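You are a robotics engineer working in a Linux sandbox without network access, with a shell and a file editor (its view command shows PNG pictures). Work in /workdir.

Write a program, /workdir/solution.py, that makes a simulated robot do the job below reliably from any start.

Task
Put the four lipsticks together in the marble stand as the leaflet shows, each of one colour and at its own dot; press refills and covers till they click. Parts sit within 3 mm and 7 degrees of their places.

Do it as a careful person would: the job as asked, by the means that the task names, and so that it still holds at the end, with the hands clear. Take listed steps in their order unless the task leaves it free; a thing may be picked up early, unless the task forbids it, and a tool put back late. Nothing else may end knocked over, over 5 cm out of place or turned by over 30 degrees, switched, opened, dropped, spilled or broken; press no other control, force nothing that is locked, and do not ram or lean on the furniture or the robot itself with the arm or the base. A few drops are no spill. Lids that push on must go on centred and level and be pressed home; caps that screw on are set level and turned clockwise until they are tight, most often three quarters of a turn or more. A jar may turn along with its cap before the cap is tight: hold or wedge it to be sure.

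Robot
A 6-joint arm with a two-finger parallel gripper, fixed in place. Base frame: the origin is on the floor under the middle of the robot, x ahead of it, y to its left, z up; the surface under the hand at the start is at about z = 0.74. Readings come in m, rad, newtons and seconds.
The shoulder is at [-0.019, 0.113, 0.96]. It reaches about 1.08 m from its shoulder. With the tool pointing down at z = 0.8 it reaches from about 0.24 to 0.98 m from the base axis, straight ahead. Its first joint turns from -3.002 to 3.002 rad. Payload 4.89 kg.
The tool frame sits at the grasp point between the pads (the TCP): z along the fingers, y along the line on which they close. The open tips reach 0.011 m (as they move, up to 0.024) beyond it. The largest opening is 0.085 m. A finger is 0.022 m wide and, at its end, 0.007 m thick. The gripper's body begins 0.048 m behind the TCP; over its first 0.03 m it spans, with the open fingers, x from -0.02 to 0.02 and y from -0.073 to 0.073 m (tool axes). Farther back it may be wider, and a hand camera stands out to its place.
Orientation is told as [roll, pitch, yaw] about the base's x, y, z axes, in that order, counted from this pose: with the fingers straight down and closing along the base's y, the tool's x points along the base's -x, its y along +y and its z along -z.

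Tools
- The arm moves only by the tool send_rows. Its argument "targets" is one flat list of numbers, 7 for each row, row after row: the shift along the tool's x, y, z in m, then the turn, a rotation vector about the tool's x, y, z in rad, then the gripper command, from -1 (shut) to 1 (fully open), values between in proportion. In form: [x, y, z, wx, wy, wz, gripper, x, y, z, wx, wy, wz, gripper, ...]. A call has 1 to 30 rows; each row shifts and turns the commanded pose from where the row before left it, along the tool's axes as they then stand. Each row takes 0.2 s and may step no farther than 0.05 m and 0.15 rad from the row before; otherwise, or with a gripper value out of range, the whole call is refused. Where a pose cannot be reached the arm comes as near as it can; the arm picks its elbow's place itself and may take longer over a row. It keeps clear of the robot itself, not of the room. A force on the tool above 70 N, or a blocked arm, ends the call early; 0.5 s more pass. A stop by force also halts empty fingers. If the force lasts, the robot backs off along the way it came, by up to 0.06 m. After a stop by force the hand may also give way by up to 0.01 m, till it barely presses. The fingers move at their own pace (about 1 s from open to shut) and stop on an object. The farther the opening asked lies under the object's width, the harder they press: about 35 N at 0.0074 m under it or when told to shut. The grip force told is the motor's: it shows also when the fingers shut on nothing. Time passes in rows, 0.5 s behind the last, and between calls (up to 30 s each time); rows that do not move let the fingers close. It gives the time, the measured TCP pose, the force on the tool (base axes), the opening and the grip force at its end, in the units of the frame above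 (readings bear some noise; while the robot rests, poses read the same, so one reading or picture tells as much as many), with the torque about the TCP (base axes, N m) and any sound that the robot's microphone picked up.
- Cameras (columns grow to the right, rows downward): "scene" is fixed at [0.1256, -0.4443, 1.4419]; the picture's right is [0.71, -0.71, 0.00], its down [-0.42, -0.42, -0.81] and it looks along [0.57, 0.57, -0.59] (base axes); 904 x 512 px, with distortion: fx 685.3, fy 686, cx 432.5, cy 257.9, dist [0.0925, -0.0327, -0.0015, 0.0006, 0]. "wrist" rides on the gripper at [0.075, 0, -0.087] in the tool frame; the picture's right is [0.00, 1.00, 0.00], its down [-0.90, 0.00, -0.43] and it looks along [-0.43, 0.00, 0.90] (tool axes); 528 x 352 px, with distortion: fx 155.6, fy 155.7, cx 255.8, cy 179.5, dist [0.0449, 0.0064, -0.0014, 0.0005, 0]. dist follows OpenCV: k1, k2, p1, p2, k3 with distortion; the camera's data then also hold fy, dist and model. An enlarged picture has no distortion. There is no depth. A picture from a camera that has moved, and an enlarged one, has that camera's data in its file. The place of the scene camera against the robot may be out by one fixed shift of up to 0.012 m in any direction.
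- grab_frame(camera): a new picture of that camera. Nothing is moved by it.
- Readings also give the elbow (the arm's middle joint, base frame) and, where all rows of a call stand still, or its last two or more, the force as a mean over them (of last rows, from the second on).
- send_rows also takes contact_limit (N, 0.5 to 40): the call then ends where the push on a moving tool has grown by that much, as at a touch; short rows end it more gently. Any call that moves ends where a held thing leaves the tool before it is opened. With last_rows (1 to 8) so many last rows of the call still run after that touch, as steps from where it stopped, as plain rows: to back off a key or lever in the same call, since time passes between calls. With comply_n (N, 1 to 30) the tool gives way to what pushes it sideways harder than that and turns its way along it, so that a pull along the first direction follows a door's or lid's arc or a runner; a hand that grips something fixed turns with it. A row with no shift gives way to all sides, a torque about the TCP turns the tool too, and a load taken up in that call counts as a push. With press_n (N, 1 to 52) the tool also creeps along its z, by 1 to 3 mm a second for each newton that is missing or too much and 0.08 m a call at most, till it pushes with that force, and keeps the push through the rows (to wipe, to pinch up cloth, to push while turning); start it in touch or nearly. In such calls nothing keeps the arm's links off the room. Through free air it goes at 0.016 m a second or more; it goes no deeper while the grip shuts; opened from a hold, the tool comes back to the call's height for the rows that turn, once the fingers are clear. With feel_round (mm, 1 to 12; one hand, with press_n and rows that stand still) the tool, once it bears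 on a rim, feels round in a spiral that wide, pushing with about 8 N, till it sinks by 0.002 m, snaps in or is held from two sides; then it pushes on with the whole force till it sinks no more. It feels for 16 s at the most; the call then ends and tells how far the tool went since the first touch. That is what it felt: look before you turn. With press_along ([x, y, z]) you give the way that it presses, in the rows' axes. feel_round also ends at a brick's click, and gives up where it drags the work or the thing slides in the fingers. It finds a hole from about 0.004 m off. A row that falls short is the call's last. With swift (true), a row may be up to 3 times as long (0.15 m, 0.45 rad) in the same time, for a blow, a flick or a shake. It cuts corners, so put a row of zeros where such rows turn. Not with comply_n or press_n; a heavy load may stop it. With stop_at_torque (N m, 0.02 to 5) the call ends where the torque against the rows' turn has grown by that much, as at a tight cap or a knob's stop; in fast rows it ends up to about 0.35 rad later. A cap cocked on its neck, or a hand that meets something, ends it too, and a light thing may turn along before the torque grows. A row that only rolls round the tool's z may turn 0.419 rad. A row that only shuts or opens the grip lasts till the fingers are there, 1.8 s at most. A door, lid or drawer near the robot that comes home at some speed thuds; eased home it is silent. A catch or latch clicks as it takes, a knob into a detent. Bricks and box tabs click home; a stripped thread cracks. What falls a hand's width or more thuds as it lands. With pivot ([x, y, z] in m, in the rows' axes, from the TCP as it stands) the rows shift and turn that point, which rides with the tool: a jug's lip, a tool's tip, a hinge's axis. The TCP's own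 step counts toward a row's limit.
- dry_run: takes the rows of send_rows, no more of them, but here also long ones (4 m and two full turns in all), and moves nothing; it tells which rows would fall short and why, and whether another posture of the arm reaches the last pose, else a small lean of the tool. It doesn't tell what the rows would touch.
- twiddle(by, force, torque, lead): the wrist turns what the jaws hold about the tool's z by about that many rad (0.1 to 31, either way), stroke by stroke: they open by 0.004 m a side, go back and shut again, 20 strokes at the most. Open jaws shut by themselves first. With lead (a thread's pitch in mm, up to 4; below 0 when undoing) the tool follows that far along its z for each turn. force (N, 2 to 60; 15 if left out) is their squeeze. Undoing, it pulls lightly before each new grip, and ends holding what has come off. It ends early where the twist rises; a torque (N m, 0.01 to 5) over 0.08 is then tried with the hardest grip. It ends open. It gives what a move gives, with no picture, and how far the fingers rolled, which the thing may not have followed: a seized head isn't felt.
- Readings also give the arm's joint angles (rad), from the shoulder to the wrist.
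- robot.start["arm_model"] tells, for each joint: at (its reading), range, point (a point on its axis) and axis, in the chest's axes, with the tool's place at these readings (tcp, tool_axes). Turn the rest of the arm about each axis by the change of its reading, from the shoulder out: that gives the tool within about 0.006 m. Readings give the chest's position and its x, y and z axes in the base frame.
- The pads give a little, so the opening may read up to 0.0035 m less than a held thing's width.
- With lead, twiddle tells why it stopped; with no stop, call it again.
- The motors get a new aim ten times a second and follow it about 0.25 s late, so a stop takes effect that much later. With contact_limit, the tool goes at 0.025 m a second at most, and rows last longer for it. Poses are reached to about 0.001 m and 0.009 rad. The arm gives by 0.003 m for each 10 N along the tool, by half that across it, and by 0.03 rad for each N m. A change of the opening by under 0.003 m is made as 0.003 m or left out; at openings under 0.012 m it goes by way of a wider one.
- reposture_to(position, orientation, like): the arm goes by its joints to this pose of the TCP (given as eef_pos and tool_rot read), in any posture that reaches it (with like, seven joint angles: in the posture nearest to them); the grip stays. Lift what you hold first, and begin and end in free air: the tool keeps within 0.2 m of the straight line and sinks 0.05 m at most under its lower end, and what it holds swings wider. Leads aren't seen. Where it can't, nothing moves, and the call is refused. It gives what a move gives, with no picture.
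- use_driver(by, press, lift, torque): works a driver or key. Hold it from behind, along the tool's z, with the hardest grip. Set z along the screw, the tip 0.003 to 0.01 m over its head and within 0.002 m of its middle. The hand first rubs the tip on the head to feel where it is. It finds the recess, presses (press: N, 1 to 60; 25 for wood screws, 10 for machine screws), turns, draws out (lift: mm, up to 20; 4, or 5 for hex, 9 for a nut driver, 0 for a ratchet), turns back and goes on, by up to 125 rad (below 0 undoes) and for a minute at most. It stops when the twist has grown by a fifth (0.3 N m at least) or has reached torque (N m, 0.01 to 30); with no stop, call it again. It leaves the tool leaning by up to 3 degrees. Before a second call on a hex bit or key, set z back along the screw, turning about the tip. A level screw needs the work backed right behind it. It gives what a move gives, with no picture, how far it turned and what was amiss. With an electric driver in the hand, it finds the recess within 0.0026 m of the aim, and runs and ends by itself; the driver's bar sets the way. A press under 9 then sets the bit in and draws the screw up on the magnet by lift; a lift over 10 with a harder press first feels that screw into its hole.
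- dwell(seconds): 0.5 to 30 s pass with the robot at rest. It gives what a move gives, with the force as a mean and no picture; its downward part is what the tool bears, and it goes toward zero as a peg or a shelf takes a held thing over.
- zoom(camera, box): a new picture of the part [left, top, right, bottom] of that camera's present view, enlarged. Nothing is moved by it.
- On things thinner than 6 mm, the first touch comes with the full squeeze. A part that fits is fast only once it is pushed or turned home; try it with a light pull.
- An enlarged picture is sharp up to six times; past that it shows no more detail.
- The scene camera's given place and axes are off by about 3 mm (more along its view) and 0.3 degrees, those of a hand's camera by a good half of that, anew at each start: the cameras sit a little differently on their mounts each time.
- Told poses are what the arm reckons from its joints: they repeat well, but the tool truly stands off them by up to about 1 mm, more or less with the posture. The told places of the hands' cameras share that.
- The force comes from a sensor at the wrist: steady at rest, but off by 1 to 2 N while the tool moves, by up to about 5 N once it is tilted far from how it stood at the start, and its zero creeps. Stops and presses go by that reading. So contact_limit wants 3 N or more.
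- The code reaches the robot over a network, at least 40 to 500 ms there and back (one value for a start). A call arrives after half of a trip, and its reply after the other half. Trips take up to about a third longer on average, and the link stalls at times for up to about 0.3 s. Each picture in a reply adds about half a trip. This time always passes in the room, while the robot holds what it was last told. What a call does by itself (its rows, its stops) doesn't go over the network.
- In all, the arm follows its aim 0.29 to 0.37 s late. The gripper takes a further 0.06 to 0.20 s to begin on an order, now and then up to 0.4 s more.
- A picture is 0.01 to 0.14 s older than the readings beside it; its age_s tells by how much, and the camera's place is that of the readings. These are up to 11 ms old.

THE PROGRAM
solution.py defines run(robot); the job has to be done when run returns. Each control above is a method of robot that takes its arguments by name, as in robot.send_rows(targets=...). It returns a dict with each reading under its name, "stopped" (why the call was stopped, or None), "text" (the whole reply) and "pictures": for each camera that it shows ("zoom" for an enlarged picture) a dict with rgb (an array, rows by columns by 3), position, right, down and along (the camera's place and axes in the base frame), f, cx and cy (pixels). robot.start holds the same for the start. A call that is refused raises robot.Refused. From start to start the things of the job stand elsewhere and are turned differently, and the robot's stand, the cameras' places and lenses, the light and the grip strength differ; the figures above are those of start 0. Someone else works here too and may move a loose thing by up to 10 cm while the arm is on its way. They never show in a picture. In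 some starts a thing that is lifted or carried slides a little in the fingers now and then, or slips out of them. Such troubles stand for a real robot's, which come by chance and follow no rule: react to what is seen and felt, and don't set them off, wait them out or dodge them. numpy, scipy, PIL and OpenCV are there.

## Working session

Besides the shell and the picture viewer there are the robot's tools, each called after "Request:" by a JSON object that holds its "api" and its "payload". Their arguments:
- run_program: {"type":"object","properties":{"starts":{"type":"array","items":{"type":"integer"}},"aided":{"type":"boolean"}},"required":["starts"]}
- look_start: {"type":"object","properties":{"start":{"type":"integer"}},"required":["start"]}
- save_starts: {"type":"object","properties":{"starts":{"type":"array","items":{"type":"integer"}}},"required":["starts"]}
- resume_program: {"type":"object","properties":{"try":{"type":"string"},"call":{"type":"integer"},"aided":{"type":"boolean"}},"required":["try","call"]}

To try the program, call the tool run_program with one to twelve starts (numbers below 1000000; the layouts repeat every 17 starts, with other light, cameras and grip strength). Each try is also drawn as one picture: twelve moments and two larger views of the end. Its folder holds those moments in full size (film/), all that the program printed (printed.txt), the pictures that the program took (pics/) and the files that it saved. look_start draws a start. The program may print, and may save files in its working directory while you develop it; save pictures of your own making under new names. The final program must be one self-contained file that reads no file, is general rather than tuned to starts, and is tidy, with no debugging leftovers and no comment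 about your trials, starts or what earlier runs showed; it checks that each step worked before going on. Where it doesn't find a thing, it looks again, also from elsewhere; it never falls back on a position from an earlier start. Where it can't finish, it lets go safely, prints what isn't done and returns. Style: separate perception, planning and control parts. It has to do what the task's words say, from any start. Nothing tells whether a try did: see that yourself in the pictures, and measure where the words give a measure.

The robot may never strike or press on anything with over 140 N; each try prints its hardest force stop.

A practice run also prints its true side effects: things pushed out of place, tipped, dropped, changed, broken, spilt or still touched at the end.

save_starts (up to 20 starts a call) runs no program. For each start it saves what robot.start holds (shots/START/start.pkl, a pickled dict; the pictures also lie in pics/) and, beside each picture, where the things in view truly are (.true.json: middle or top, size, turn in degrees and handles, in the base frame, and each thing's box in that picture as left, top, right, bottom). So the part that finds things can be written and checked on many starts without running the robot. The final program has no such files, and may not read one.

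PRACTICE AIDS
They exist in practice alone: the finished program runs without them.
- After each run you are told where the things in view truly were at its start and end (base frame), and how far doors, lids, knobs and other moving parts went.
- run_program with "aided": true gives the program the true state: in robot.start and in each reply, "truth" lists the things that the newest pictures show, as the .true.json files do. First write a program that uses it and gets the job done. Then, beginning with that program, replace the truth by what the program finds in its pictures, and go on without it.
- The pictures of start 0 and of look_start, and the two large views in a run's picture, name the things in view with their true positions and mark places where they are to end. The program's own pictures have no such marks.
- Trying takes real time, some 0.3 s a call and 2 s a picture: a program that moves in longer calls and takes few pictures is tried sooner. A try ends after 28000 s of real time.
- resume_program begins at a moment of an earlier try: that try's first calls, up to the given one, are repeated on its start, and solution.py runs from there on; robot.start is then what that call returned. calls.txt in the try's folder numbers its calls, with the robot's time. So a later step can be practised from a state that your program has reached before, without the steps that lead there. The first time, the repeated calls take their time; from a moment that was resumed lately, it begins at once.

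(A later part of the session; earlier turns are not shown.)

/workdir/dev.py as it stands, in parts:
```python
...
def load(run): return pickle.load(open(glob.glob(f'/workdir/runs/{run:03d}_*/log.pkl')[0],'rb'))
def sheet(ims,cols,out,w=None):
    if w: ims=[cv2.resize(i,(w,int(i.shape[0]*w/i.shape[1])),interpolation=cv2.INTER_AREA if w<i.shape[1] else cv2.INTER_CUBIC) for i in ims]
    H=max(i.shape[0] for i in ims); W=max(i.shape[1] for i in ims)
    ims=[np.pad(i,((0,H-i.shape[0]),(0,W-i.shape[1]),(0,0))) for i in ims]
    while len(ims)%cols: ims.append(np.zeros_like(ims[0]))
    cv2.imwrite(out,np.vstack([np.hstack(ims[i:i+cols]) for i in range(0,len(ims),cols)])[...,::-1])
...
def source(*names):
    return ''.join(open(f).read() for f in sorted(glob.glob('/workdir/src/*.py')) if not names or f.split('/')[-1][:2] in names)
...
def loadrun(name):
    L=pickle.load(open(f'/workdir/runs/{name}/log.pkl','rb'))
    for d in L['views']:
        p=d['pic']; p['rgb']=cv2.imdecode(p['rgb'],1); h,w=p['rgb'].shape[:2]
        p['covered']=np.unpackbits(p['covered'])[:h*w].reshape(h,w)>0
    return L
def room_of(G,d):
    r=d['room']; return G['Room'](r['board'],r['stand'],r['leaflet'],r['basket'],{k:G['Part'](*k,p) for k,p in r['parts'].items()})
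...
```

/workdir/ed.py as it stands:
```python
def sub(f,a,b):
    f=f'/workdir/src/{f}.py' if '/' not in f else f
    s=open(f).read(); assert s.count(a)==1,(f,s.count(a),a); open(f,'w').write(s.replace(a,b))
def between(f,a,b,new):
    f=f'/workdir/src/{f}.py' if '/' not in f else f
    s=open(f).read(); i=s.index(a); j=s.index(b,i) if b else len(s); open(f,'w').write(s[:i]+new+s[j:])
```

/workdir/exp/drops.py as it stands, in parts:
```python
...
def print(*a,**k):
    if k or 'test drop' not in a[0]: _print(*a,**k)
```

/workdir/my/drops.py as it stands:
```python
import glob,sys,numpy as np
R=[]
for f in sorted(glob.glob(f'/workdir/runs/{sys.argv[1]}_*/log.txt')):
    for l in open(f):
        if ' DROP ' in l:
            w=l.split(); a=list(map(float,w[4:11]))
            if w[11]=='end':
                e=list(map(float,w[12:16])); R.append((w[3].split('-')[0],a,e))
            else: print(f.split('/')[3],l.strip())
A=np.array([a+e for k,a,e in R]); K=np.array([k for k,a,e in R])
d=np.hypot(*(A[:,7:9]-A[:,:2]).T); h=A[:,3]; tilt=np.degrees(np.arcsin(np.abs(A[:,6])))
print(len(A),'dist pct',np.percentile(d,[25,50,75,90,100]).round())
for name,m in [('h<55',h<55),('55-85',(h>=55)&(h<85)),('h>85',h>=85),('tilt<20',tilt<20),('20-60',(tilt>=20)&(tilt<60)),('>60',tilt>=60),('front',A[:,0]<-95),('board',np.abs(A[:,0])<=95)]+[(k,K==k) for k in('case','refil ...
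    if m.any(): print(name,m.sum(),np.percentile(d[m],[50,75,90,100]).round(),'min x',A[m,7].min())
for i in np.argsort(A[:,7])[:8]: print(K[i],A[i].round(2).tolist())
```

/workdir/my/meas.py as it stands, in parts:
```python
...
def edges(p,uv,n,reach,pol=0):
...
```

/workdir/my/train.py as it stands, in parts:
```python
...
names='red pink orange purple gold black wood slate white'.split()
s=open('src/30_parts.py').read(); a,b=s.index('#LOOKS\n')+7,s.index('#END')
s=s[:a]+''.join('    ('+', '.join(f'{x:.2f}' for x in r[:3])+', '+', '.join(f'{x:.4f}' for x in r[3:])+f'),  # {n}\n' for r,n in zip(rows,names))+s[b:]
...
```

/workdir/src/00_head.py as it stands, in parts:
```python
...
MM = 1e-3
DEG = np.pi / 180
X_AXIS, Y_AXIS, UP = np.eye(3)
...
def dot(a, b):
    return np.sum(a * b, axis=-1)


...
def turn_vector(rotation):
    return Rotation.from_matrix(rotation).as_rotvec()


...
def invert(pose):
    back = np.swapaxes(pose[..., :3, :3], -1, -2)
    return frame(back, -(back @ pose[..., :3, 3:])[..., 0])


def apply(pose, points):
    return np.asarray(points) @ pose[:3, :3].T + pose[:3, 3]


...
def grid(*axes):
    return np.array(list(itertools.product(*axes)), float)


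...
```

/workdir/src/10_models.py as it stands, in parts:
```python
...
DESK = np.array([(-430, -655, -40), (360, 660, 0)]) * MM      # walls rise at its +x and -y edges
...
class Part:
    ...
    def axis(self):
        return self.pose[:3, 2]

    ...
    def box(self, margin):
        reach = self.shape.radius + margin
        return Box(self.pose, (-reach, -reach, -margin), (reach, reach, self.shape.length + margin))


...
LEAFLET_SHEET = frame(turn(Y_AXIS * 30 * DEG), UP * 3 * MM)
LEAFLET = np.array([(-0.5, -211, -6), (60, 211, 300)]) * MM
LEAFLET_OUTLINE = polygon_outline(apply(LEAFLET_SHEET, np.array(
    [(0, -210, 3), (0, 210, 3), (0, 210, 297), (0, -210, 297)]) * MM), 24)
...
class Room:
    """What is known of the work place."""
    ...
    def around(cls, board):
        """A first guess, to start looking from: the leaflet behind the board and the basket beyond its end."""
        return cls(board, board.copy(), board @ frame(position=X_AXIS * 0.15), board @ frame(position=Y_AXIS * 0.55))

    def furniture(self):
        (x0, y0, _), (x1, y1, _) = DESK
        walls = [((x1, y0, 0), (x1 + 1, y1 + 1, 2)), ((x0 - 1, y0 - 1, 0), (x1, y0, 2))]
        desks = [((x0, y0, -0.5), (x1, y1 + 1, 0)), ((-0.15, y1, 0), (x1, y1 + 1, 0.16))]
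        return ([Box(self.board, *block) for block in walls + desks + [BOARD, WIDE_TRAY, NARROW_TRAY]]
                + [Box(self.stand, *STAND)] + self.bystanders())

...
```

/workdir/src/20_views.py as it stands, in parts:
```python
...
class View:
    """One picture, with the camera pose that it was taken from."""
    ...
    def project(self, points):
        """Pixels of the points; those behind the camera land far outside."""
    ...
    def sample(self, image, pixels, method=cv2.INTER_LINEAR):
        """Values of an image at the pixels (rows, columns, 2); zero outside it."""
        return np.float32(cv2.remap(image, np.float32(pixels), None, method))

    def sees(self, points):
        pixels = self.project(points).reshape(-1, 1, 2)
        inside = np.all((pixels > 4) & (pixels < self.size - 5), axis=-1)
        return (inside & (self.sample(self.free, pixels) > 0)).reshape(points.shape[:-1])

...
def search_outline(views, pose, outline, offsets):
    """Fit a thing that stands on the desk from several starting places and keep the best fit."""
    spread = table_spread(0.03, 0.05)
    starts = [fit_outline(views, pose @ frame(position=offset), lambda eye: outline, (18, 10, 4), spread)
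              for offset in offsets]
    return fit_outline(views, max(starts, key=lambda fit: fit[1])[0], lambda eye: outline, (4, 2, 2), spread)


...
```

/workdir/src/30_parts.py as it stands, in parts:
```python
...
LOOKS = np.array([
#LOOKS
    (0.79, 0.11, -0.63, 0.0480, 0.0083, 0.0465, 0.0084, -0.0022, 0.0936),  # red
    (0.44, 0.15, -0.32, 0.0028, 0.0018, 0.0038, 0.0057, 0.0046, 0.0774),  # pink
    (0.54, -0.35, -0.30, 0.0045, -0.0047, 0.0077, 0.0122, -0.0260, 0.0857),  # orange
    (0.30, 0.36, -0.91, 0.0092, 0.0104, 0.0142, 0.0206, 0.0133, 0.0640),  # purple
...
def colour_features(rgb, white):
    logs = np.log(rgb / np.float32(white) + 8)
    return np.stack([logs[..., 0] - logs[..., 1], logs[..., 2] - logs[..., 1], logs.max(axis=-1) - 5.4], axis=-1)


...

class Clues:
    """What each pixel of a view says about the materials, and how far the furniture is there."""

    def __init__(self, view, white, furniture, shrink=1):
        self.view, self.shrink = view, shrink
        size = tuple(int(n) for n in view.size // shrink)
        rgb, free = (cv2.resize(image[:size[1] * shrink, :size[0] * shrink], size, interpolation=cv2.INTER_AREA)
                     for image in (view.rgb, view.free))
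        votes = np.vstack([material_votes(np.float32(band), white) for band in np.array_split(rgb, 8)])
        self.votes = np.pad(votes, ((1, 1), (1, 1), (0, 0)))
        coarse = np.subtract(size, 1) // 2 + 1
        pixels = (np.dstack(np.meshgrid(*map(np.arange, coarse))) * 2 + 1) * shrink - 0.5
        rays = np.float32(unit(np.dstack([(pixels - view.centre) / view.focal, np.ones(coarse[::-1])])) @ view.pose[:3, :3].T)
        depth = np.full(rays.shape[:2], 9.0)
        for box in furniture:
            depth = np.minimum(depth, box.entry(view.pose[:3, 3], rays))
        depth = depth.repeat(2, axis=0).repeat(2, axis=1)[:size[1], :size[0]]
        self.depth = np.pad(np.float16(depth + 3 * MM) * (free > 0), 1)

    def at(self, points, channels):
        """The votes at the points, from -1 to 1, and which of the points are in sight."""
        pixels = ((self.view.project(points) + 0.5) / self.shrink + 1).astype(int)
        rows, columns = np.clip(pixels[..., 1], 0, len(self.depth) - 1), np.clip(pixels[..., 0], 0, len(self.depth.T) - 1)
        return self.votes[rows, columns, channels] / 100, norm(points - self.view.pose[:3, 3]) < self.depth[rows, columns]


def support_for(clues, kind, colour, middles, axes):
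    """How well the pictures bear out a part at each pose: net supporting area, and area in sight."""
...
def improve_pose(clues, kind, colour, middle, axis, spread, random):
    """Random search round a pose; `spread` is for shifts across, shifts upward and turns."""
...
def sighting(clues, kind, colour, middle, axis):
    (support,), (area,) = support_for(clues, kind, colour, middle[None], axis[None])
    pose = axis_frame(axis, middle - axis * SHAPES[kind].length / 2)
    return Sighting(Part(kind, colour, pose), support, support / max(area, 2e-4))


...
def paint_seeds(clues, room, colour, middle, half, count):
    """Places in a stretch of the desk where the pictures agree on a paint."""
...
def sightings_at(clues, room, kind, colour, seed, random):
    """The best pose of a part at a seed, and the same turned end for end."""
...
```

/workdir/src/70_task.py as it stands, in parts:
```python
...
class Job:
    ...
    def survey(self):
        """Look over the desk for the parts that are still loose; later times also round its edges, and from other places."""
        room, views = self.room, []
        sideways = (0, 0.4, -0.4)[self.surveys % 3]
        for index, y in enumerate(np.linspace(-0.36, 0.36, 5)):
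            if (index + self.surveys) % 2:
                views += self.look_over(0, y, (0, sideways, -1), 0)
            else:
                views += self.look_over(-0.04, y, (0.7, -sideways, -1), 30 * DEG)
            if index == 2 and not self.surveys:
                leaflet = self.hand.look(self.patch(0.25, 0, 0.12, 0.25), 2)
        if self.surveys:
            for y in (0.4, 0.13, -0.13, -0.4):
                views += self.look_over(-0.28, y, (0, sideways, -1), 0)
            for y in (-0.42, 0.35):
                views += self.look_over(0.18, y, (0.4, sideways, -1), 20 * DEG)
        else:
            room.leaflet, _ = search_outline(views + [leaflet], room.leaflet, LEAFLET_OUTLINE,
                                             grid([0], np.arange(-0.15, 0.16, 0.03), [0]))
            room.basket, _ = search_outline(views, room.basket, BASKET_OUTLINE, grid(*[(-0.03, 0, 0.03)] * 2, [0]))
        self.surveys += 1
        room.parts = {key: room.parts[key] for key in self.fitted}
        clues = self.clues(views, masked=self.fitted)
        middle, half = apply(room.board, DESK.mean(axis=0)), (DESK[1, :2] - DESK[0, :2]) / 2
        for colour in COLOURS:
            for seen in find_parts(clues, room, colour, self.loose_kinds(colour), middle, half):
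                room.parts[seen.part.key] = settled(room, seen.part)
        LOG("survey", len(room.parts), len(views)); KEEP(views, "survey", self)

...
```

View /workdir/my/o.png

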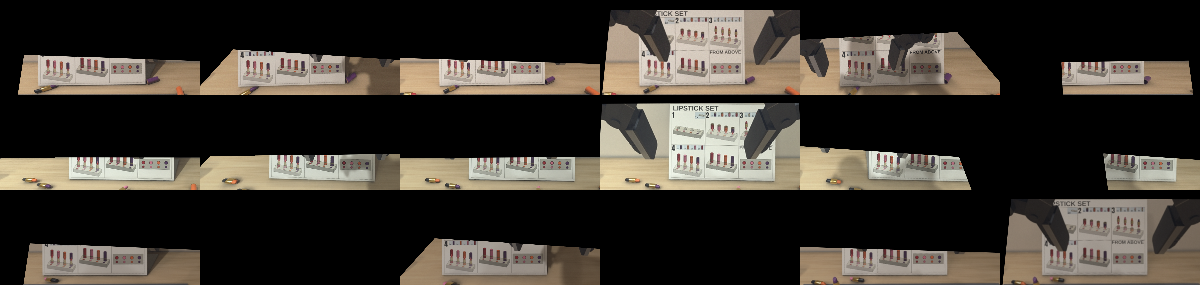

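```bash
cd /workdir; cat my/t_leaf.py; ls runs | tr '\n' ' '; cat exp/util.py; cat build.py
```

```text
from dev import *
exec(source('00','10','20'))
for f in sorted(glob.glob('runs/02[0-4]_*/log.pkl')):
    s=int(f.split('start')[1].split('/')[0]); L=pickle.load(open(f,'rb'))
    d=[d for d in L['views'] if d['tag']=='pick'][0]; r=d['room']
    T={}
    for j in glob.glob(f'shots/{s%17}/pics/*.true.json'):
        for t in json.load(open(j))['things']: T[t['name']]=t
    out=[]
    for name,key in (('lipstick leaflet','leaflet'),('washing basket','basket')):
        e=apply(invert(r['board']),r[key][:3,3])*1e3
        t=apply(invert(r['board']),T[name]['centre'])*1e3 if name in T else np.full(3,np.nan)
        out.append((np.round(e[:2]).astype(int).tolist(),np.round(t[:2]).tolist(),round(turn_vector(r['board'][:3,:3].T@r[key][:3,:3])[2]/DEG,1)))
    bad=abs(out[0][0][1]-out[0][1][1])>12 or np.abs(np.subtract(out[1][0],out[1][1])).max()>12 or np.isnan(out[0][1][0])
    if bad or s in(0,1): print(f.split('/')[1],s%17,out)
002_start0 003_start0 004_start0 005_start2 006_start2 007_start1 008_start0 008_start1 008_start2 008_start3 008_start4 008_start5 008_start6 008_start7 008_start8 009_start10 009_start11 009_start12 009_start13 009_start14 009_start15 009_start16 009_start9 010_start9 011_start15 012_start9 013_start9 014_start9 015_start9 016_start9 017_start9 018_start9 019_start1 019_start3 019_start8 020_start0 020_start1 020_start10 020_start11 020_start12 020_start13 020_start2 020_start3 020_start4 020_start5 020_start6 020_start7 021_start11 021_start14 021_start15 021_start16 021_start17 021_start18 021_start19 021_start3 021_start30 021_start6 021_start8 021_start9 022_start21 022_start22 023_start100 023_start101 023_start102 023_start103 023_start104 023_start105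 023_start106 023_start107 023_start108 023_start109 023_start112 023_start113 024_start204 024_start207 024_start209 024_start210 024_start211 024_start215 024_start216 024_start220 

import pickle,time,traceback
STORE={'views':[]}; NOW={}
STD=('t:','eef_pos','tool_rot','wrist_force','torque','gripper_width','gripper_force','joint angles','elbow','joints allow','chest','mean force','truth')
def fmt(a):
    if isinstance(a,(float,np.floating)): return f"{a:.4f}" if 0<abs(a)<0.1 else f"{a:.2f}"
    if isinstance(a,np.ndarray): return str(np.round(a,3 if np.abs(a).max()<1 and len(a)==3 and a[2]>.5 else 1).tolist())
    if isinstance(a,tuple): return '-'.join(map(str,a))
    return str(a)
def LOG(*a): print(f"[{NOW.get('n',0)} {NOW.get('t',0):.0f}]",*map(fmt,a),file=open('log.txt','a'))
def KEEP(views,tag,job,**k):
    for v in views:
        STORE['views'].append(dict(pic=dict(rgb=cv2.imencode('.png',v.rgb)[1],covered=np.packbits(v.free>0.5),f=v.focal,cx=v.centre[0]+.5,cy=v.centre[1]+.5,position=v.pose[:3,3],right=v.pose[:3,0],down=v.pose[:3,1],along=v.pose[:3,2]),tool=job.hand.pose,opening=job.hand.opening,tag=tag,n=NOW.get('n'),
          room=dict(board=job.room.board,stand=job.room.stand,leaflet=job.room.leaflet,basket=job.room.basket,parts={k:p.pose for k,p in job.room.parts.items()}),fitted=set(job.fitted),truth=NOW.get('truth'),**k))
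    STORE.update(white=job.white,holes=job.holes,shoulder=job.arm.shoulder,camera=job.hand.camera)
def DIFF(a,b):
    if abs(a[2,2])>.9 or True: return f"d{np.round((b-a)[:3,3]*1e3,1).tolist()} {angle_between(a[:3,2],b[:3,2])/DEG:.1f}deg"
def TRUE(part):
    t=[x for x in NOW.get('truth',[]) if x['name'].endswith(part.kind)]
    if not t: return ''
    x=min(t,key=lambda x:norm(part.middle-x['centre']))
    return f"true{np.round((part.middle-x['centre'])*1e3,1).tolist()} {angle_between(part.axis,UP)/DEG-x['tilt']:.0f}"
def GRIP(pl,part):
    g=invert(part.pose)@pl.pose; a=np.arccos(-g[2,2]); tip=apply(g,[[0,0,tip_reach(pl.width)]])[0]; d=dot(tip[:2],unit(g[:2,2]))+.011*abs(np.cos(a))
    return f"{pl.cost:.1f}(a{a/DEG:.0f}{'B' if g[2,0]>.01 else 'A'} r{np.arcsin(pl.pose[2,1])/DEG:.0f} g{(pl.opening-pl.width)*500:.1f} d{d*1e3:.1f} h{tip[2]*1e3:.0f} w{pl.width*1e3:.0f})"
class Spy:
    def __init__(s,robot): s.r=robot; s.start=robot.start; s.Refused=robot.Refused
    def __getattr__(s,name):
        def call(**k):
            r=getattr(s.r,name)(**k); NOW['n']=NOW.get('n',0)+1; NOW['t']=r.get('t',NOW.get('t',0))
            if 'truth' in r: NOW['truth']=r['truth']['things'] if isinstance(r['truth'],dict) else r['truth']
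            if name=='send_rows':
                e=[l[:150] for l in r['text'].split('\n') if not l.startswith(STD) and 'changed by as much' not in l]
                if e: LOG('   !',e)
            return r
        return call
real_run=run
def run(robot):
    t=time.process_time()
    try: real_run(Spy(robot))
    except Exception: traceback.print_exc(file=__import__('sys').stdout); LOG(traceback.format_exc())
    finally: pickle.dump(STORE,open('log.pkl','wb')); LOG('END cpu',time.process_time()-t,'rss',__import__('resource').getrusage(0).ru_maxrss>>10)
"""Final build: src/*.py without the logging."""
import glob,re,ast,builtins
text=''.join(open(f).read() for f in sorted(glob.glob('/workdir/src/*.py')))
lines=[l for l in text.split('\n') if not re.match(r'\s*(LOG|KEEP)\(',l) and l.strip() not in('#LOOKS','#END')]
text='\n'.join(lines)
assert not re.search(r'\b(LOG|KEEP|DIFF|TRUE|GRIP|truth|traceback)\b',text)
tree=ast.parse(text)
open('/workdir/solution.py','w').write(text)
words=re.findall(r'\w+',text)
for n in ast.walk(tree):
    if isinstance(n,(ast.FunctionDef,ast.ClassDef)) and words.count(n.name)<2 and not n.name.startswith('__') and n.name!='run': print('unused def',n.name)
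    if isinstance(n,ast.Attribute) and isinstance(n.ctx,ast.Store) and words.count(n.attr)<2: print('unused attr',n.attr)
    if isinstance(n,ast.FunctionDef):
        st={x.id for x in ast.walk(n) if isinstance(x,ast.Name) and isinstance(x.ctx,ast.Store)}|{a.arg for a in n.args.args}
        ld={x.id for x in ast.walk(n) if isinstance(x,ast.Name) and isinstance(x.ctx,ast.Load)}
        for v in st-ld-{'_','self'}: print('unused local',n.name,v)
for n in tree.body:
    if isinstance(n,ast.Assign):
        for x in ast.walk(n):
            if isinstance(x,ast.Name) and isinstance(x.ctx,ast.Store) and words.count(x.id)<2: print('unused const',x.id)
    if isinstance(n,(ast.Import,ast.ImportFrom)):
        for a in n.names:
            if words.count(a.asname or a.name)<2: print('unused import',a.name)
print(len(lines),'lines; longest',max(map(len,lines)),'; over 120:',sum(len(l)>120 for l in lines))
```

```bash
cd /workdir; cat > /tmp/e1.py <<'EOF'
from ed import *
sub('30_parts','''class Clues:
''','''def find_leaflet(views, around, white):
    """The leaflet, from the stretch along which its lower part hides the wooden desk, and then from its edges."""
    ys, wood = np.arange(-0.45, 0.45, 3 * MM), LOOKS[6, 0] - LOOKS[6, 1]
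    points = apply(around @ LEAFLET_SHEET, grid([0], ys, np.arange(15, 70, 5) * MM)).reshape(len(ys), -1, 3)
    paper, samples = np.zeros((2, len(ys)))
    for view in views:
        features, seen = colour_features(view.sample(view.rgb, view.project(points)), white), view.sees(points)
        paper += dot(np.clip(1 - 2 * (features[..., 0] - features[..., 1]) / wood, -1, 1), seen)
        samples += seen.sum(axis=1)
    window = np.ones(int(np.ptp(LEAFLET[:, 1]) / (3 * MM)))
    middle = ys[np.convolve(paper / (samples + 5), window, "same").argmax()]
    LOG("leaflet", middle)
    return search_outline(views, around, LEAFLET_OUTLINE, grid([0], middle + np.array([-8, 0, 8]) * MM, [0]))[0]


class Clues:
''')
sub('70_task','''            room.leaflet, _ = search_outline(views + [leaflet], room.leaflet, LEAFLET_OUTLINE,
                                             grid([0], np.arange(-0.15, 0.16, 0.03), [0]))
''','''            room.leaflet = find_leaflet(views + [leaflet], room.leaflet, self.white)
''')
EOF
./py /tmp/e1.py
cat > my/t_leaf2.py <<'EOF'
from dev import *
import os
LG=[]
def LOG(*a): LG.append(a)
exec(source('00','10','20','30'))
for f in sorted(glob.glob('runs/02[134]_*/log.pkl')):
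    r=f.split('/')[1]; s=int(r.split('start')[1]); L=loadrun(r)
    sv=[d for d in L['views'] if d['tag']=='survey']
    if not sv: print(r,'none'); continue
    sv=[d for d in sv if d['n']==sv[0]['n']]
    room=room_of(globals(),sv[0]); V=[]
    for d in sv:
        V.append(View(d['pic']))
    T={}
    for j in glob.glob(f'shots/{s%17}/pics/*.true.json'):
        for t in json.load(open(j))['things']: T[t['name']]=t
    t=apply(invert(room.board),T['lipstick leaflet']['centre'])*1e3 if 'lipstick leaflet' in T else np.full(3,np.nan)
    lf=find_leaflet(V,Room.around(room.board).leaflet,L['white'])
    print(r,len(V),'true',np.round(t[:2]),'old',np.round((invert(room.board)@room.leaflet)[:2,3]*1e3),'coarse',round(LG[-1][1]*1e3),'new',np.round((invert(room.board)@lf)[:2,3]*1e3),round(turn_vector(room.board[:3,:3].T@lf[:3,:3])[2]/DEG,1),flush=True)
EOF
./py my/t_leaf2.py
```

```text
021_start14 5 true [nan nan] old [156.   0.] coarse 3 new [157.  -0.] -0.1
021_start15 5 true [nan nan] old [156.  -0.] coarse 0 new [157.  -0.] -0.0
021_start17 5 true [nan nan] old [149. -16.] coarse -15 new [149. -16.] -0.4
021_start18 5 true [nan nan] old [156.  -0.] coarse 0 new [157.   0.] 0.0
021_start19 5 true [nan nan] old [152. -85.] coarse -87 new [152. -85.] -1.3
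021_start3 5 true [nan nan] old [156.  15.] coarse 18 new [157.  15.] 0.5
021_start30 5 true [nan nan] old [157.   0.] coarse 0 new [157.   0.] 0.0
021_start6 5 true [nan nan] old [148.  31.] coarse 36 new [148.  31.] 1.4
021_start8 5 true [nan nan] old [144. -19.] coarse -15 new [144. -19.] 0.3
021_start9 5 true [nan nan] old [156.  -0.] coarse 3 new [157.   0.] 0.0
023_start100 5 true [nan nan] old [157.   0.] coarse 3 new [157.   0.] -0.0
023_start101 5 true [255.   0.] old [156.   0.] coarse 0 new [157.   0.] -0.0
023_start102 5 true [nan nan] old [149. -16.] coarse -15 new [150. -16.] -0.4
023_start103 5 true [nan nan] old [157.  -0.] coarse 0 new [157.  -0.] 0.0
023_start104 5 true [nan nan] old [152. -84.] coarse -84 new [152. -84.] -1.4
023_start105 5 true [nan nan] old [158.  15.] coarse 18 new [157.  15.] 0.6
023_start106 5 true [nan nan] old [157.  -0.] coarse 0 new [157.  -0.] -0.0
023_start107 5 true [nan nan] old [156.   0.] coarse 3 new [156.   0.] 0.0
023_start108 5 true [nan nan] old [147.  31.] coarse 36 new [148.  31.] 1.4
023_start109 5 true [nan nan] old [143.  25.] coarse 27 new [143.  25.] -0.2
023_start112 5 true [nan nan] old [157.  -0.] coarse 0 new [157.  -0.] -0.1
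023_start113 5 true [nan nan] old [157.  -0.] coarse 0 new [157.  -0.] -0.0
024_start204 none
024_start207 11 true [nan nan] old [157.  15.] coarse 15 new [157.  15.] 0.6
024_start209 11 true [nan nan] old [156.   0.] coarse 0 new [157.  -0.] 0.0
024_start210 11 true [nan nan] old [ 150. -113.] coarse 36 new [148.  31.] 1.4
024_start211 none
024_start215 none
024_start216 none
024_start220 none
```

```bash
cd /workdir; cat exp/drops.py; cat runs/024_start207/printed.txt | head -60; grep -n "SETBACK\|DROP\|survey" runs/024_start207/log.txt | head -60
```

```text
_go,_locate,_init=Job.go,Job.locate,Job.__init__
DR=dict(n=0,last=None,miss=0)
def go(self,goal):
    rng=DR.setdefault('rng',np.random.default_rng(int(abs(self.room.board[:3,3].sum()+self.white[0])*1e6)))
    if not self.held or DR['n']>=12 or norm((goal-self.hand.pose)[:3,3])<0.06 or rng.random()>0.6: return _go(self,goal)
    hand=self.hand
    path=plan_route(self.arm,hand.pose,goal,hand.opening,self.room.solids(),self.held.corners()[::4])
    if path is None or len(path)<8: return _go(self,goal)
    k=int(rng.integers(0,len(path)-3))
    if k>25: hand.follow(path[:k-20],settle=0); done=k-20
    else: done=0
    poses=np.array([hand.pose,*path[done:k+3]]); steps=invert(poses[:-1])@poses[1:]
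    cmd=np.full(len(steps),-1.0); cmd[-3:]=2*(self.held_width+5*MM)/FULL_OPENING-1
    hand.aim=self.held_width+5*MM
    hand.note(hand.ask('send_rows',targets=np.column_stack([steps[:,:3,3],turn_vector(steps[:,:3,:3]),cmd]).ravel().tolist()))
    p=self.held.at(invert(self.room.board)@path[k]@self.held.pose)
    DR['n']+=1; DR['last']=p; DR['miss']=0; self.held=None; self.tries[p.key]-=1
    hand.note(hand.ask('dwell',seconds=2))
    raise Setback('test drop')
def locate(self,key):
    p=DR['last']
    try: r=_locate(self,key)
    except Setback as e:
        if p and p.key==key:
            DR['miss']+=1
            if DR['miss']==2:
                LOG('DROP',key,*np.round(p.middle*1e3),p.corners()[:,2].min()*1e3,*p.axis,'lost',str(e)); DR['last']=None; self.tries[key]=99
        raise
    if p and p.key==key:
        q=r[0].at(invert(self.room.board)@r[0].pose)
        LOG('DROP',key,*np.round(p.middle*1e3),p.corners()[:,2].min()*1e3,*p.axis,'end',*np.round(q.middle*1e3),q.axis[2]); DR['last']=None
    return r
Job.go,Job.locate=go,locate
_keep=KEEP
def KEEP(views,tag,job,**k):
    if tag!='survey' or len(job.room.parts)<12: _keep(views,tag,job,**k)
_print=print
def print(*a,**k):
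    if k or 'test drop' not in a[0]: _print(*a,**k)
orange case: it was not found
orange case: it was not found
purple case: it was not found
purple case: it was not found
pink cover: it has moved
pink cover: it has shifted
Not done: the orange case is not in its place.
Not done: the purple case is not in its place.
Not done: the orange refill is not in its place.
Not done: the purple refill is not in its place.
Not done: the orange cover is not in its place.
Not done: the purple cover is not in its place.
2:[63 71] survey 12 5
25:[106 171] SETBACK pink case test drop 
31:[215 287] survey 12 11
34:[220 313] DROP case-pink -73.00 199.00 92.00 74.13 0.0138 -0.0060 1.00 end -65.00 184.00 38.00 1.00
55:[259 396] SETBACK orange case test drop 
62:[360 506] survey 12 11
65:[366 532] DROP case-orange 84.00 134.00 75.00 55.94 0.0700 0.0111 1.00 end 86.00 144.00 26.00 1.00
71:[377 560] SETBACK orange case test drop 
78:[477 667] survey 11 11
79:[477 667] SETBACK orange case it was not found 
86:[585 796] survey 11 11
87:[585 796] DROP case-orange 38.00 28.00 92.00 73.74 0.0016 -0.0030 1.00 lost it was not found
88:[585 796] SETBACK orange case it was not found 
97:[601 850] SETBACK purple case test drop 
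106:[704 958] survey 11 11
109:[709 984] DROP case-purple 0.00 121.00 101.00 82.90 0.0010 0.0026 1.00 end -2.00 136.00 38.00 1.00
115:[720 1011] SETBACK purple case test drop 
124:[819 1119] survey 11 11
127:[824 1143] SETBACK purple case it was not found 
136:[933 1260] survey 11 11
139:[939 1283] DROP case-purple 10.00 -28.00 102.00 83.88 0.0017 -0.0012 1.00 lost it was not found
140:[939 1283] SETBACK purple case it was not found 
186:[1019 1452] SETBACK pink refill test drop 
197:[1120 1565] survey 11 11
200:[1128 1591] DROP refill-pink -168.00 -50.00 93.00 81.20 -0.66 0.73 0.18 end -130.00 -88.00 8.00 -0.0000
251:[1210 1770] SETBACK pink cover test drop 
260:[1310 1879] survey 11 11
263:[1316 1904] DROP cover-pink -45.00 -191.00 66.00 50.74 0.59 0.78 0.22 end -62.00 -186.00 18.00 0.0000
269:[1327 1931] SETBACK pink cover test drop 
278:[1435 2046] survey 11 11
281:[1441 2072] DROP cover-pink -62.00 -186.00 93.00 82.70 0.59 0.81 0.0000 end -63.00 -183.00 18.00 0.0000
284:[1445 2080] SETBACK pink cover it has moved 
292:[1456 2101] SETBACK pink cover it has shifted 
```

```bash
cd /workdir; sed -n 71,140p runs/024_start207/log.txt | cut -c1-170; cat > my/v13.py <<'EOF'
from dev import *
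exec(source('00','10','20','30'))
L=loadrun('024_start207')
print([(d['tag'],d['n']) for d in L['views'] if 360<d['n']<950])
ims=[np.uint8(d['pic']['rgb']) for d in L['views'] if d['tag'] in('stand','pick') and (376<d['n']<600 or 720<d['n']<945)]
sheet(ims,3,'my/o.png',500)
EOF
./py my/v13.py
```

```text
[377 560] SETBACK orange case test drop 
[378 562] == case-orange 1
[381 565] inspect d[-0.2, -0.2, -0.0] 0.0deg 1.00
[381 565] height case-red -0.52 0.92
[381 565] height case-pink -0.75 0.89
[381 565] height case-orange -0.0750 0.32
[381 565] height case-orange -0.0750 0.32
[477 667] survey 11 11
[477 667] SETBACK orange case it was not found 
[478 683] == case-orange 2
[481 687] inspect d[0.3, -0.3, 0.0] 0.0deg 0.99
[481 687] height case-red -0.46 0.89
[481 687] height case-pink -0.68 0.86
[481 687] height case-orange -0.28 0.32
[481 687] height case-orange -0.28 0.32
[585 796] survey 11 11
[585 796] DROP case-orange 38.00 28.00 92.00 73.74 0.0016 -0.0030 1.00 lost it was not found
[585 796] SETBACK orange case it was not found 
[586 814] == case-purple 1
[590 823] checked case-purple 0.86 0.51 0.88
[590 823] look case-purple d[1.2, -0.6, 0.0] 0.0deg 
[594 829] checked case-purple 0.85 0.60 0.85
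[594 829] look case-purple d[-0.0, 0.2, 0.0] 0.0deg 
[594 829] grasp 1.0(a45A r0 g5.0 d16.0 h29 w21)
[597 838] down d[0.5, 0.1, -0.3] 0.1deg [0.7, -0.4, 0.9]
[598 840] shut 0.0209 [0.6, -0.7, 0.7]
[601 850] SETBACK purple case test drop 
[602 852] == case-purple 1
[605 854] inspect d[0.0, 0.3, 0.0] 0.0deg 0.99
[605 854] height case-red -0.31 0.90
[605 854] height case-pink -0.57 0.89
[605 854] height case-orange -1.00 0.39
[605 854] height case-orange -1.00 0.39
[605 854] height case-purple -0.70 0.28
[605 854] height case-purple -0.70 0.28
[704 958] survey 11 11
[709 984] checked case-purple 0.84 0.56 0.78
[709 984] look case-purple d[0.3, -0.6, 0.0] 0.0deg 
[709 984] DROP case-purple 0.00 121.00 101.00 82.90 0.0010 0.0026 1.00 end -2.00 136.00 38.00 1.00
[713 991] checked case-purple 0.86 0.64 0.88
[713 991] look case-purple d[-0.0, -0.1, 0.0] 0.0deg 
[713 991] grasp 0.9(a60A r0 g5.0 d11.0 h29 w21)
[716 999] down d[0.3, -0.7, -0.4] 0.0deg [1.2, -0.5, 1.1]
[717 1001] shut 0.0209 [1.3, -0.8, 1.0]
[720 1011] SETBACK purple case test drop 
[721 1013] == case-purple 1
[724 1016] inspect d[-0.3, -0.2, -0.0] 0.0deg 0.94
[724 1016] height case-red -0.52 0.89
[724 1016] height case-pink -0.80 0.84
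[724 1016] height case-orange -1.17 0.30
[724 1016] height case-orange -1.17 0.30
[724 1016] height case-purple -0.98 0.31
[724 1016] height case-purple -0.98 0.31
[819 1119] survey 11 11
[824 1143] checked case-purple 0.21 0.79 0.25
[824 1143] checked case-purple 0.46 0.61 0.22
[824 1143] SETBACK purple case it was not found 
[825 1146] == case-purple 2
[828 1150] inspect d[0.5, 0.1, 0.0] 0.0deg 0.94
[828 1150] height case-red -0.39 0.89
[828 1150] height case-pink -0.75 0.89
[828 1150] height case-orange -1.07 0.30
[828 1150] height case-orange -1.07 0.30
[828 1150] height case-purple -0.83 0.31
[828 1150] height case-purple -0.83 0.31
[933 1260] survey 11 11
[939 1283] checked case-purple 0.41 0.58 0.69
[939 1283] checked case-purple 0.37 0.63 0.40
[939 1283] DROP case-purple 10.00 -28.00 102.00 83.88 0.0017 -0.0012 1.00 lost it was not found
[939 1283] SETBACK purple case it was not found 
[('pick', 366), ('pick', 366), ('pick', 370), ('stand', 381), ('survey', 477), ('survey', 477), ('survey', 477), ('survey', 477), ('survey', 477), ('survey', 477), ('survey', 477), ('survey', 477), ('survey', 477), ('survey', 477), ('survey', 477), ('stand', 481), ('survey', 585), ('survey', 585), ('survey', 585), ('survey', 585), ('survey', 585), ('survey', 585), ('survey', 585), ('survey', 585), ('survey', 585), ('survey', 585), ('survey', 585), ('pick', 590), ('pick', 590), ('pick', 594), ('stand', 605), ('survey', 704), ('survey', 704), ('survey', 704), ('survey', 704), ('survey', 704), ('survey', 704), ('survey', 704), ('survey', 704), ('survey', 704), ('survey', 704), ('survey', 704), ('pick', 709), ('pick', 709), ('pick', 713), ('stand', 724), ('survey', 819), ('survey', 819), ('survey', 819), ('survey', 819), ('survey', 819), ('survey', 819), ('survey', 819), ('survey', 819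), ('survey', 819), ('survey', 819), ('survey', 819), ('pick', 824), ('pick', 824), ('stand', 828), ('survey', 933), ('survey', 933), ('survey', 933), ('survey', 933), ('survey', 933), ('survey', 933), ('survey', 933), ('survey', 933), ('survey', 933), ('survey', 933), ('survey', 933), ('pick', 939), ('pick', 939), ('pick', 947), ('pick', 947)]
```

View /workdir/my/o.png

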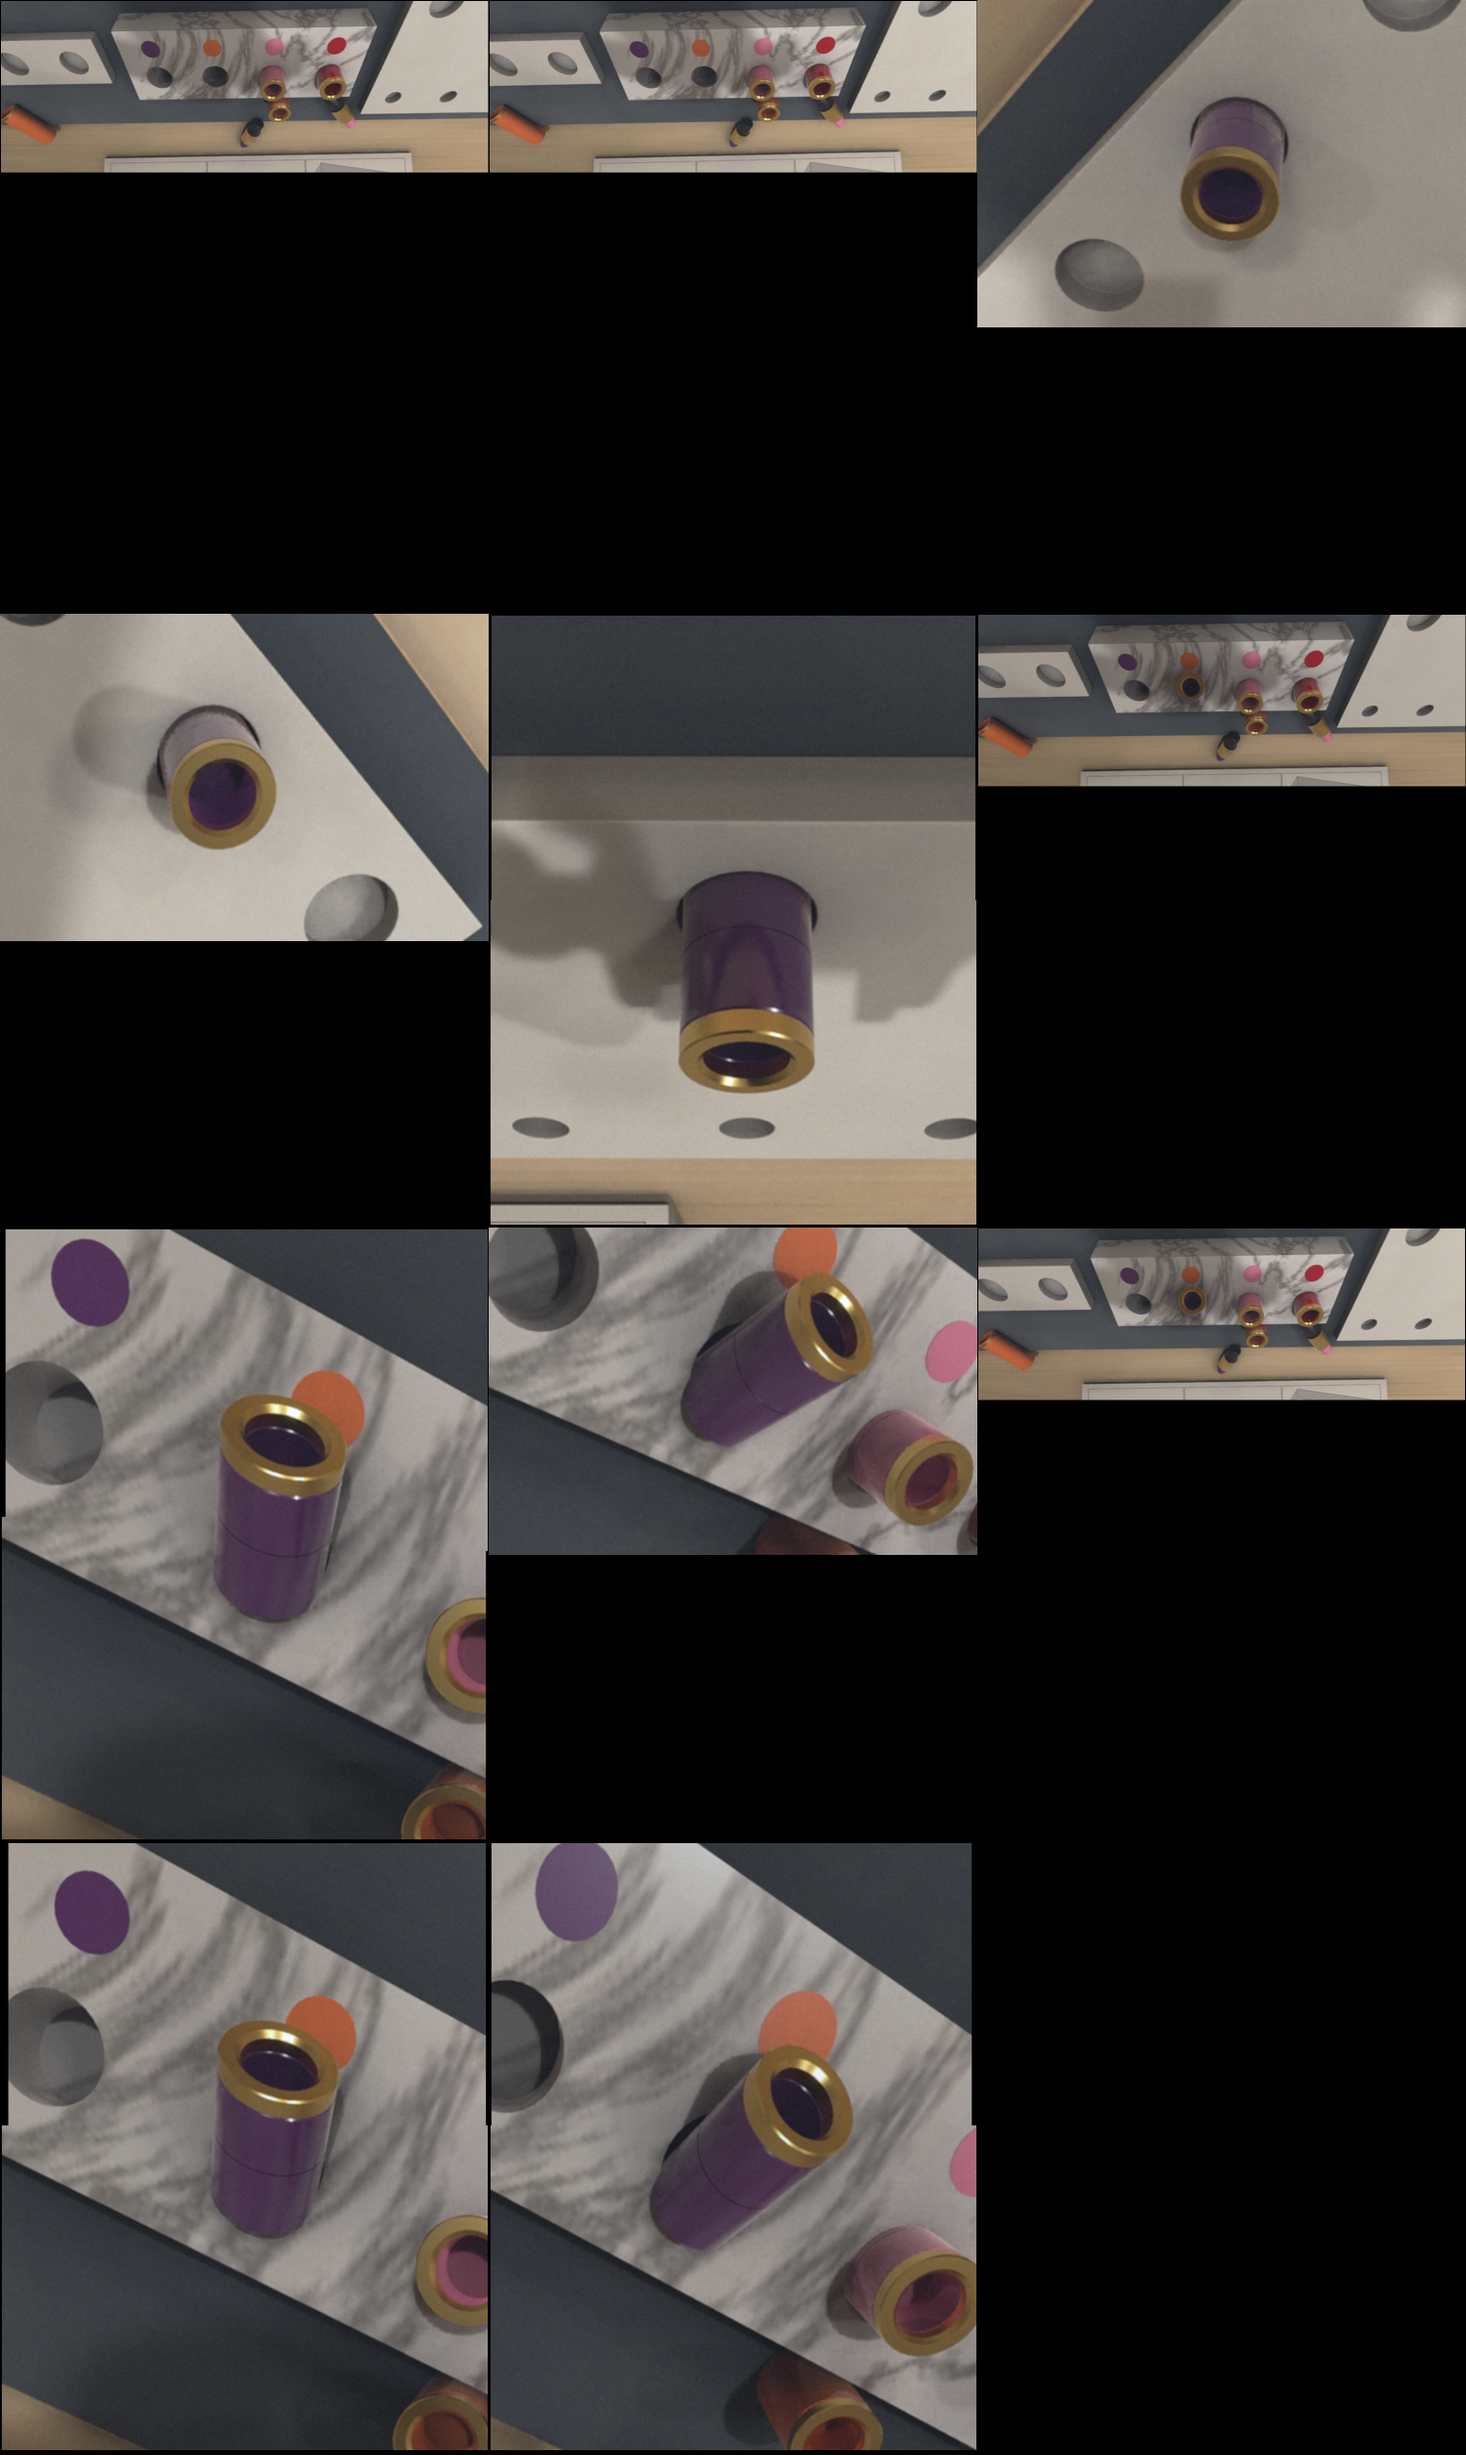

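```bash
cd /workdir; cat > my/t_207.py <<'EOF'
from dev import *
def LOG(*a): print(*a)
exec(source('00','10','20','30'))
L=loadrun('024_start207')
sv=[d for d in L['views'] if d['tag']=='survey' and d['n']==477]
room=room_of(globals(),sv[0]); fitted=sv[0]['fitted']; room.parts={k:room.parts[k] for k in fitted}
V=[View(d['pic']) for d in sv]
screens=room.furniture()+[room.parts[k].box(4*MM) for k in fitted]
clues=[Clues(v,L['white'],screens) for v in V]
middle, half = apply(room.board, DESK.mean(axis=0)), (DESK[1, :2] - DESK[0, :2]) / 2
B=invert(room.board)
true=np.array([0.767,0.399,0.766]); print('true',apply(B,true)*1e3)
rnd=np.random.default_rng(0)
for s in paint_seeds(clues,room,'orange',middle,half,10):
    print(np.round(apply(B,s)*1e3),[(np.round(apply(B,x.part.middle)*1e3),round(x.part.axis[2],2),round(x.share,2),round(x.support*1e6)) for x in sightings_at(clues,room,'case','orange',s,rnd)])
m,a=improve_pose(clues,'case','orange',true,UP,(2*MM,0.3*MM,0.02),rnd); x=sighting(clues,'case','orange',m,a); print(apply(B,m)*1e3,x.share,x.support*1e6)
ims=[]
for v,c in zip(V,clues):
    p=v.project(true).astype(int)
    if v.sees(true[None])[0]:
        sl=np.s_[max(p[1]-50,0):p[1]+50,max(p[0]-50,0):p[0]+50]
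        vo=c.votes[1:-1,1:-1][sl]; 
        ims+= [v.rgb[sl],np.uint8(np.dstack([vo[...,2],vo[...,4],vo[...,0]]).astype(int)+100)]
        print([round(float(q)*1e6) for q in np.ravel(support_for([c],'case','orange',m[None],a[None]))])
sheet(ims,4,'my/o.png',300)
EOF
./py my/t_207.py
```

```text
true [42.60199758 33.78175419 26.81413102]
[  78. -243.   24.] [(array([  86., -236.,   19.]), np.float64(-0.1), np.float64(0.76), 2865), (array([  84., -237.,   19.]), np.float64(-0.05), np.float64(0.65), 2465)]
[  98. -227.   16.] [(array([  86., -237.,   18.]), np.float64(-0.13), np.float64(0.71), 2676), (array([  84., -237.,   19.]), np.float64(-0.06), np.float64(0.65), 2472)]
[ -2. 349.  16.] []
[46. 37. 24.] [(array([41., 35., 25.]), np.float64(1.0), np.float64(0.07), 147), (array([39., 36., 24.]), np.float64(-0.99), np.float64(-0.37), -630)]
[  58. -227.   34.] [(array([  76., -239.,   19.]), np.float64(0.01), np.float64(0.34), 1272), (array([  81., -238.,   20.]), np.float64(-0.19), np.float64(0.65), 2405)]
[-26. -19.  42.] []
[ 102. -251.    8.] [(array([  87., -238.,   17.]), np.float64(-0.29), np.float64(0.63), 2303), (array([  85., -237.,   18.]), np.float64(0.09), np.float64(0.58), 2212)]
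[  62. -263.   46.] [(array([  75., -242.,   19.]), np.float64(-0.14), np.float64(0.57), 2200), (array([  79., -239.,   19.]), np.float64(0.06), np.float64(0.66), 2520)]
[  46. -203.   46.] []
[41.43137009 34.05319279 26.36143841] 0.044965488141855886 102.13757138095781
[-185, 741]
[-24, 224]
[111, 391]
[185, 344]
[16, 572]
```

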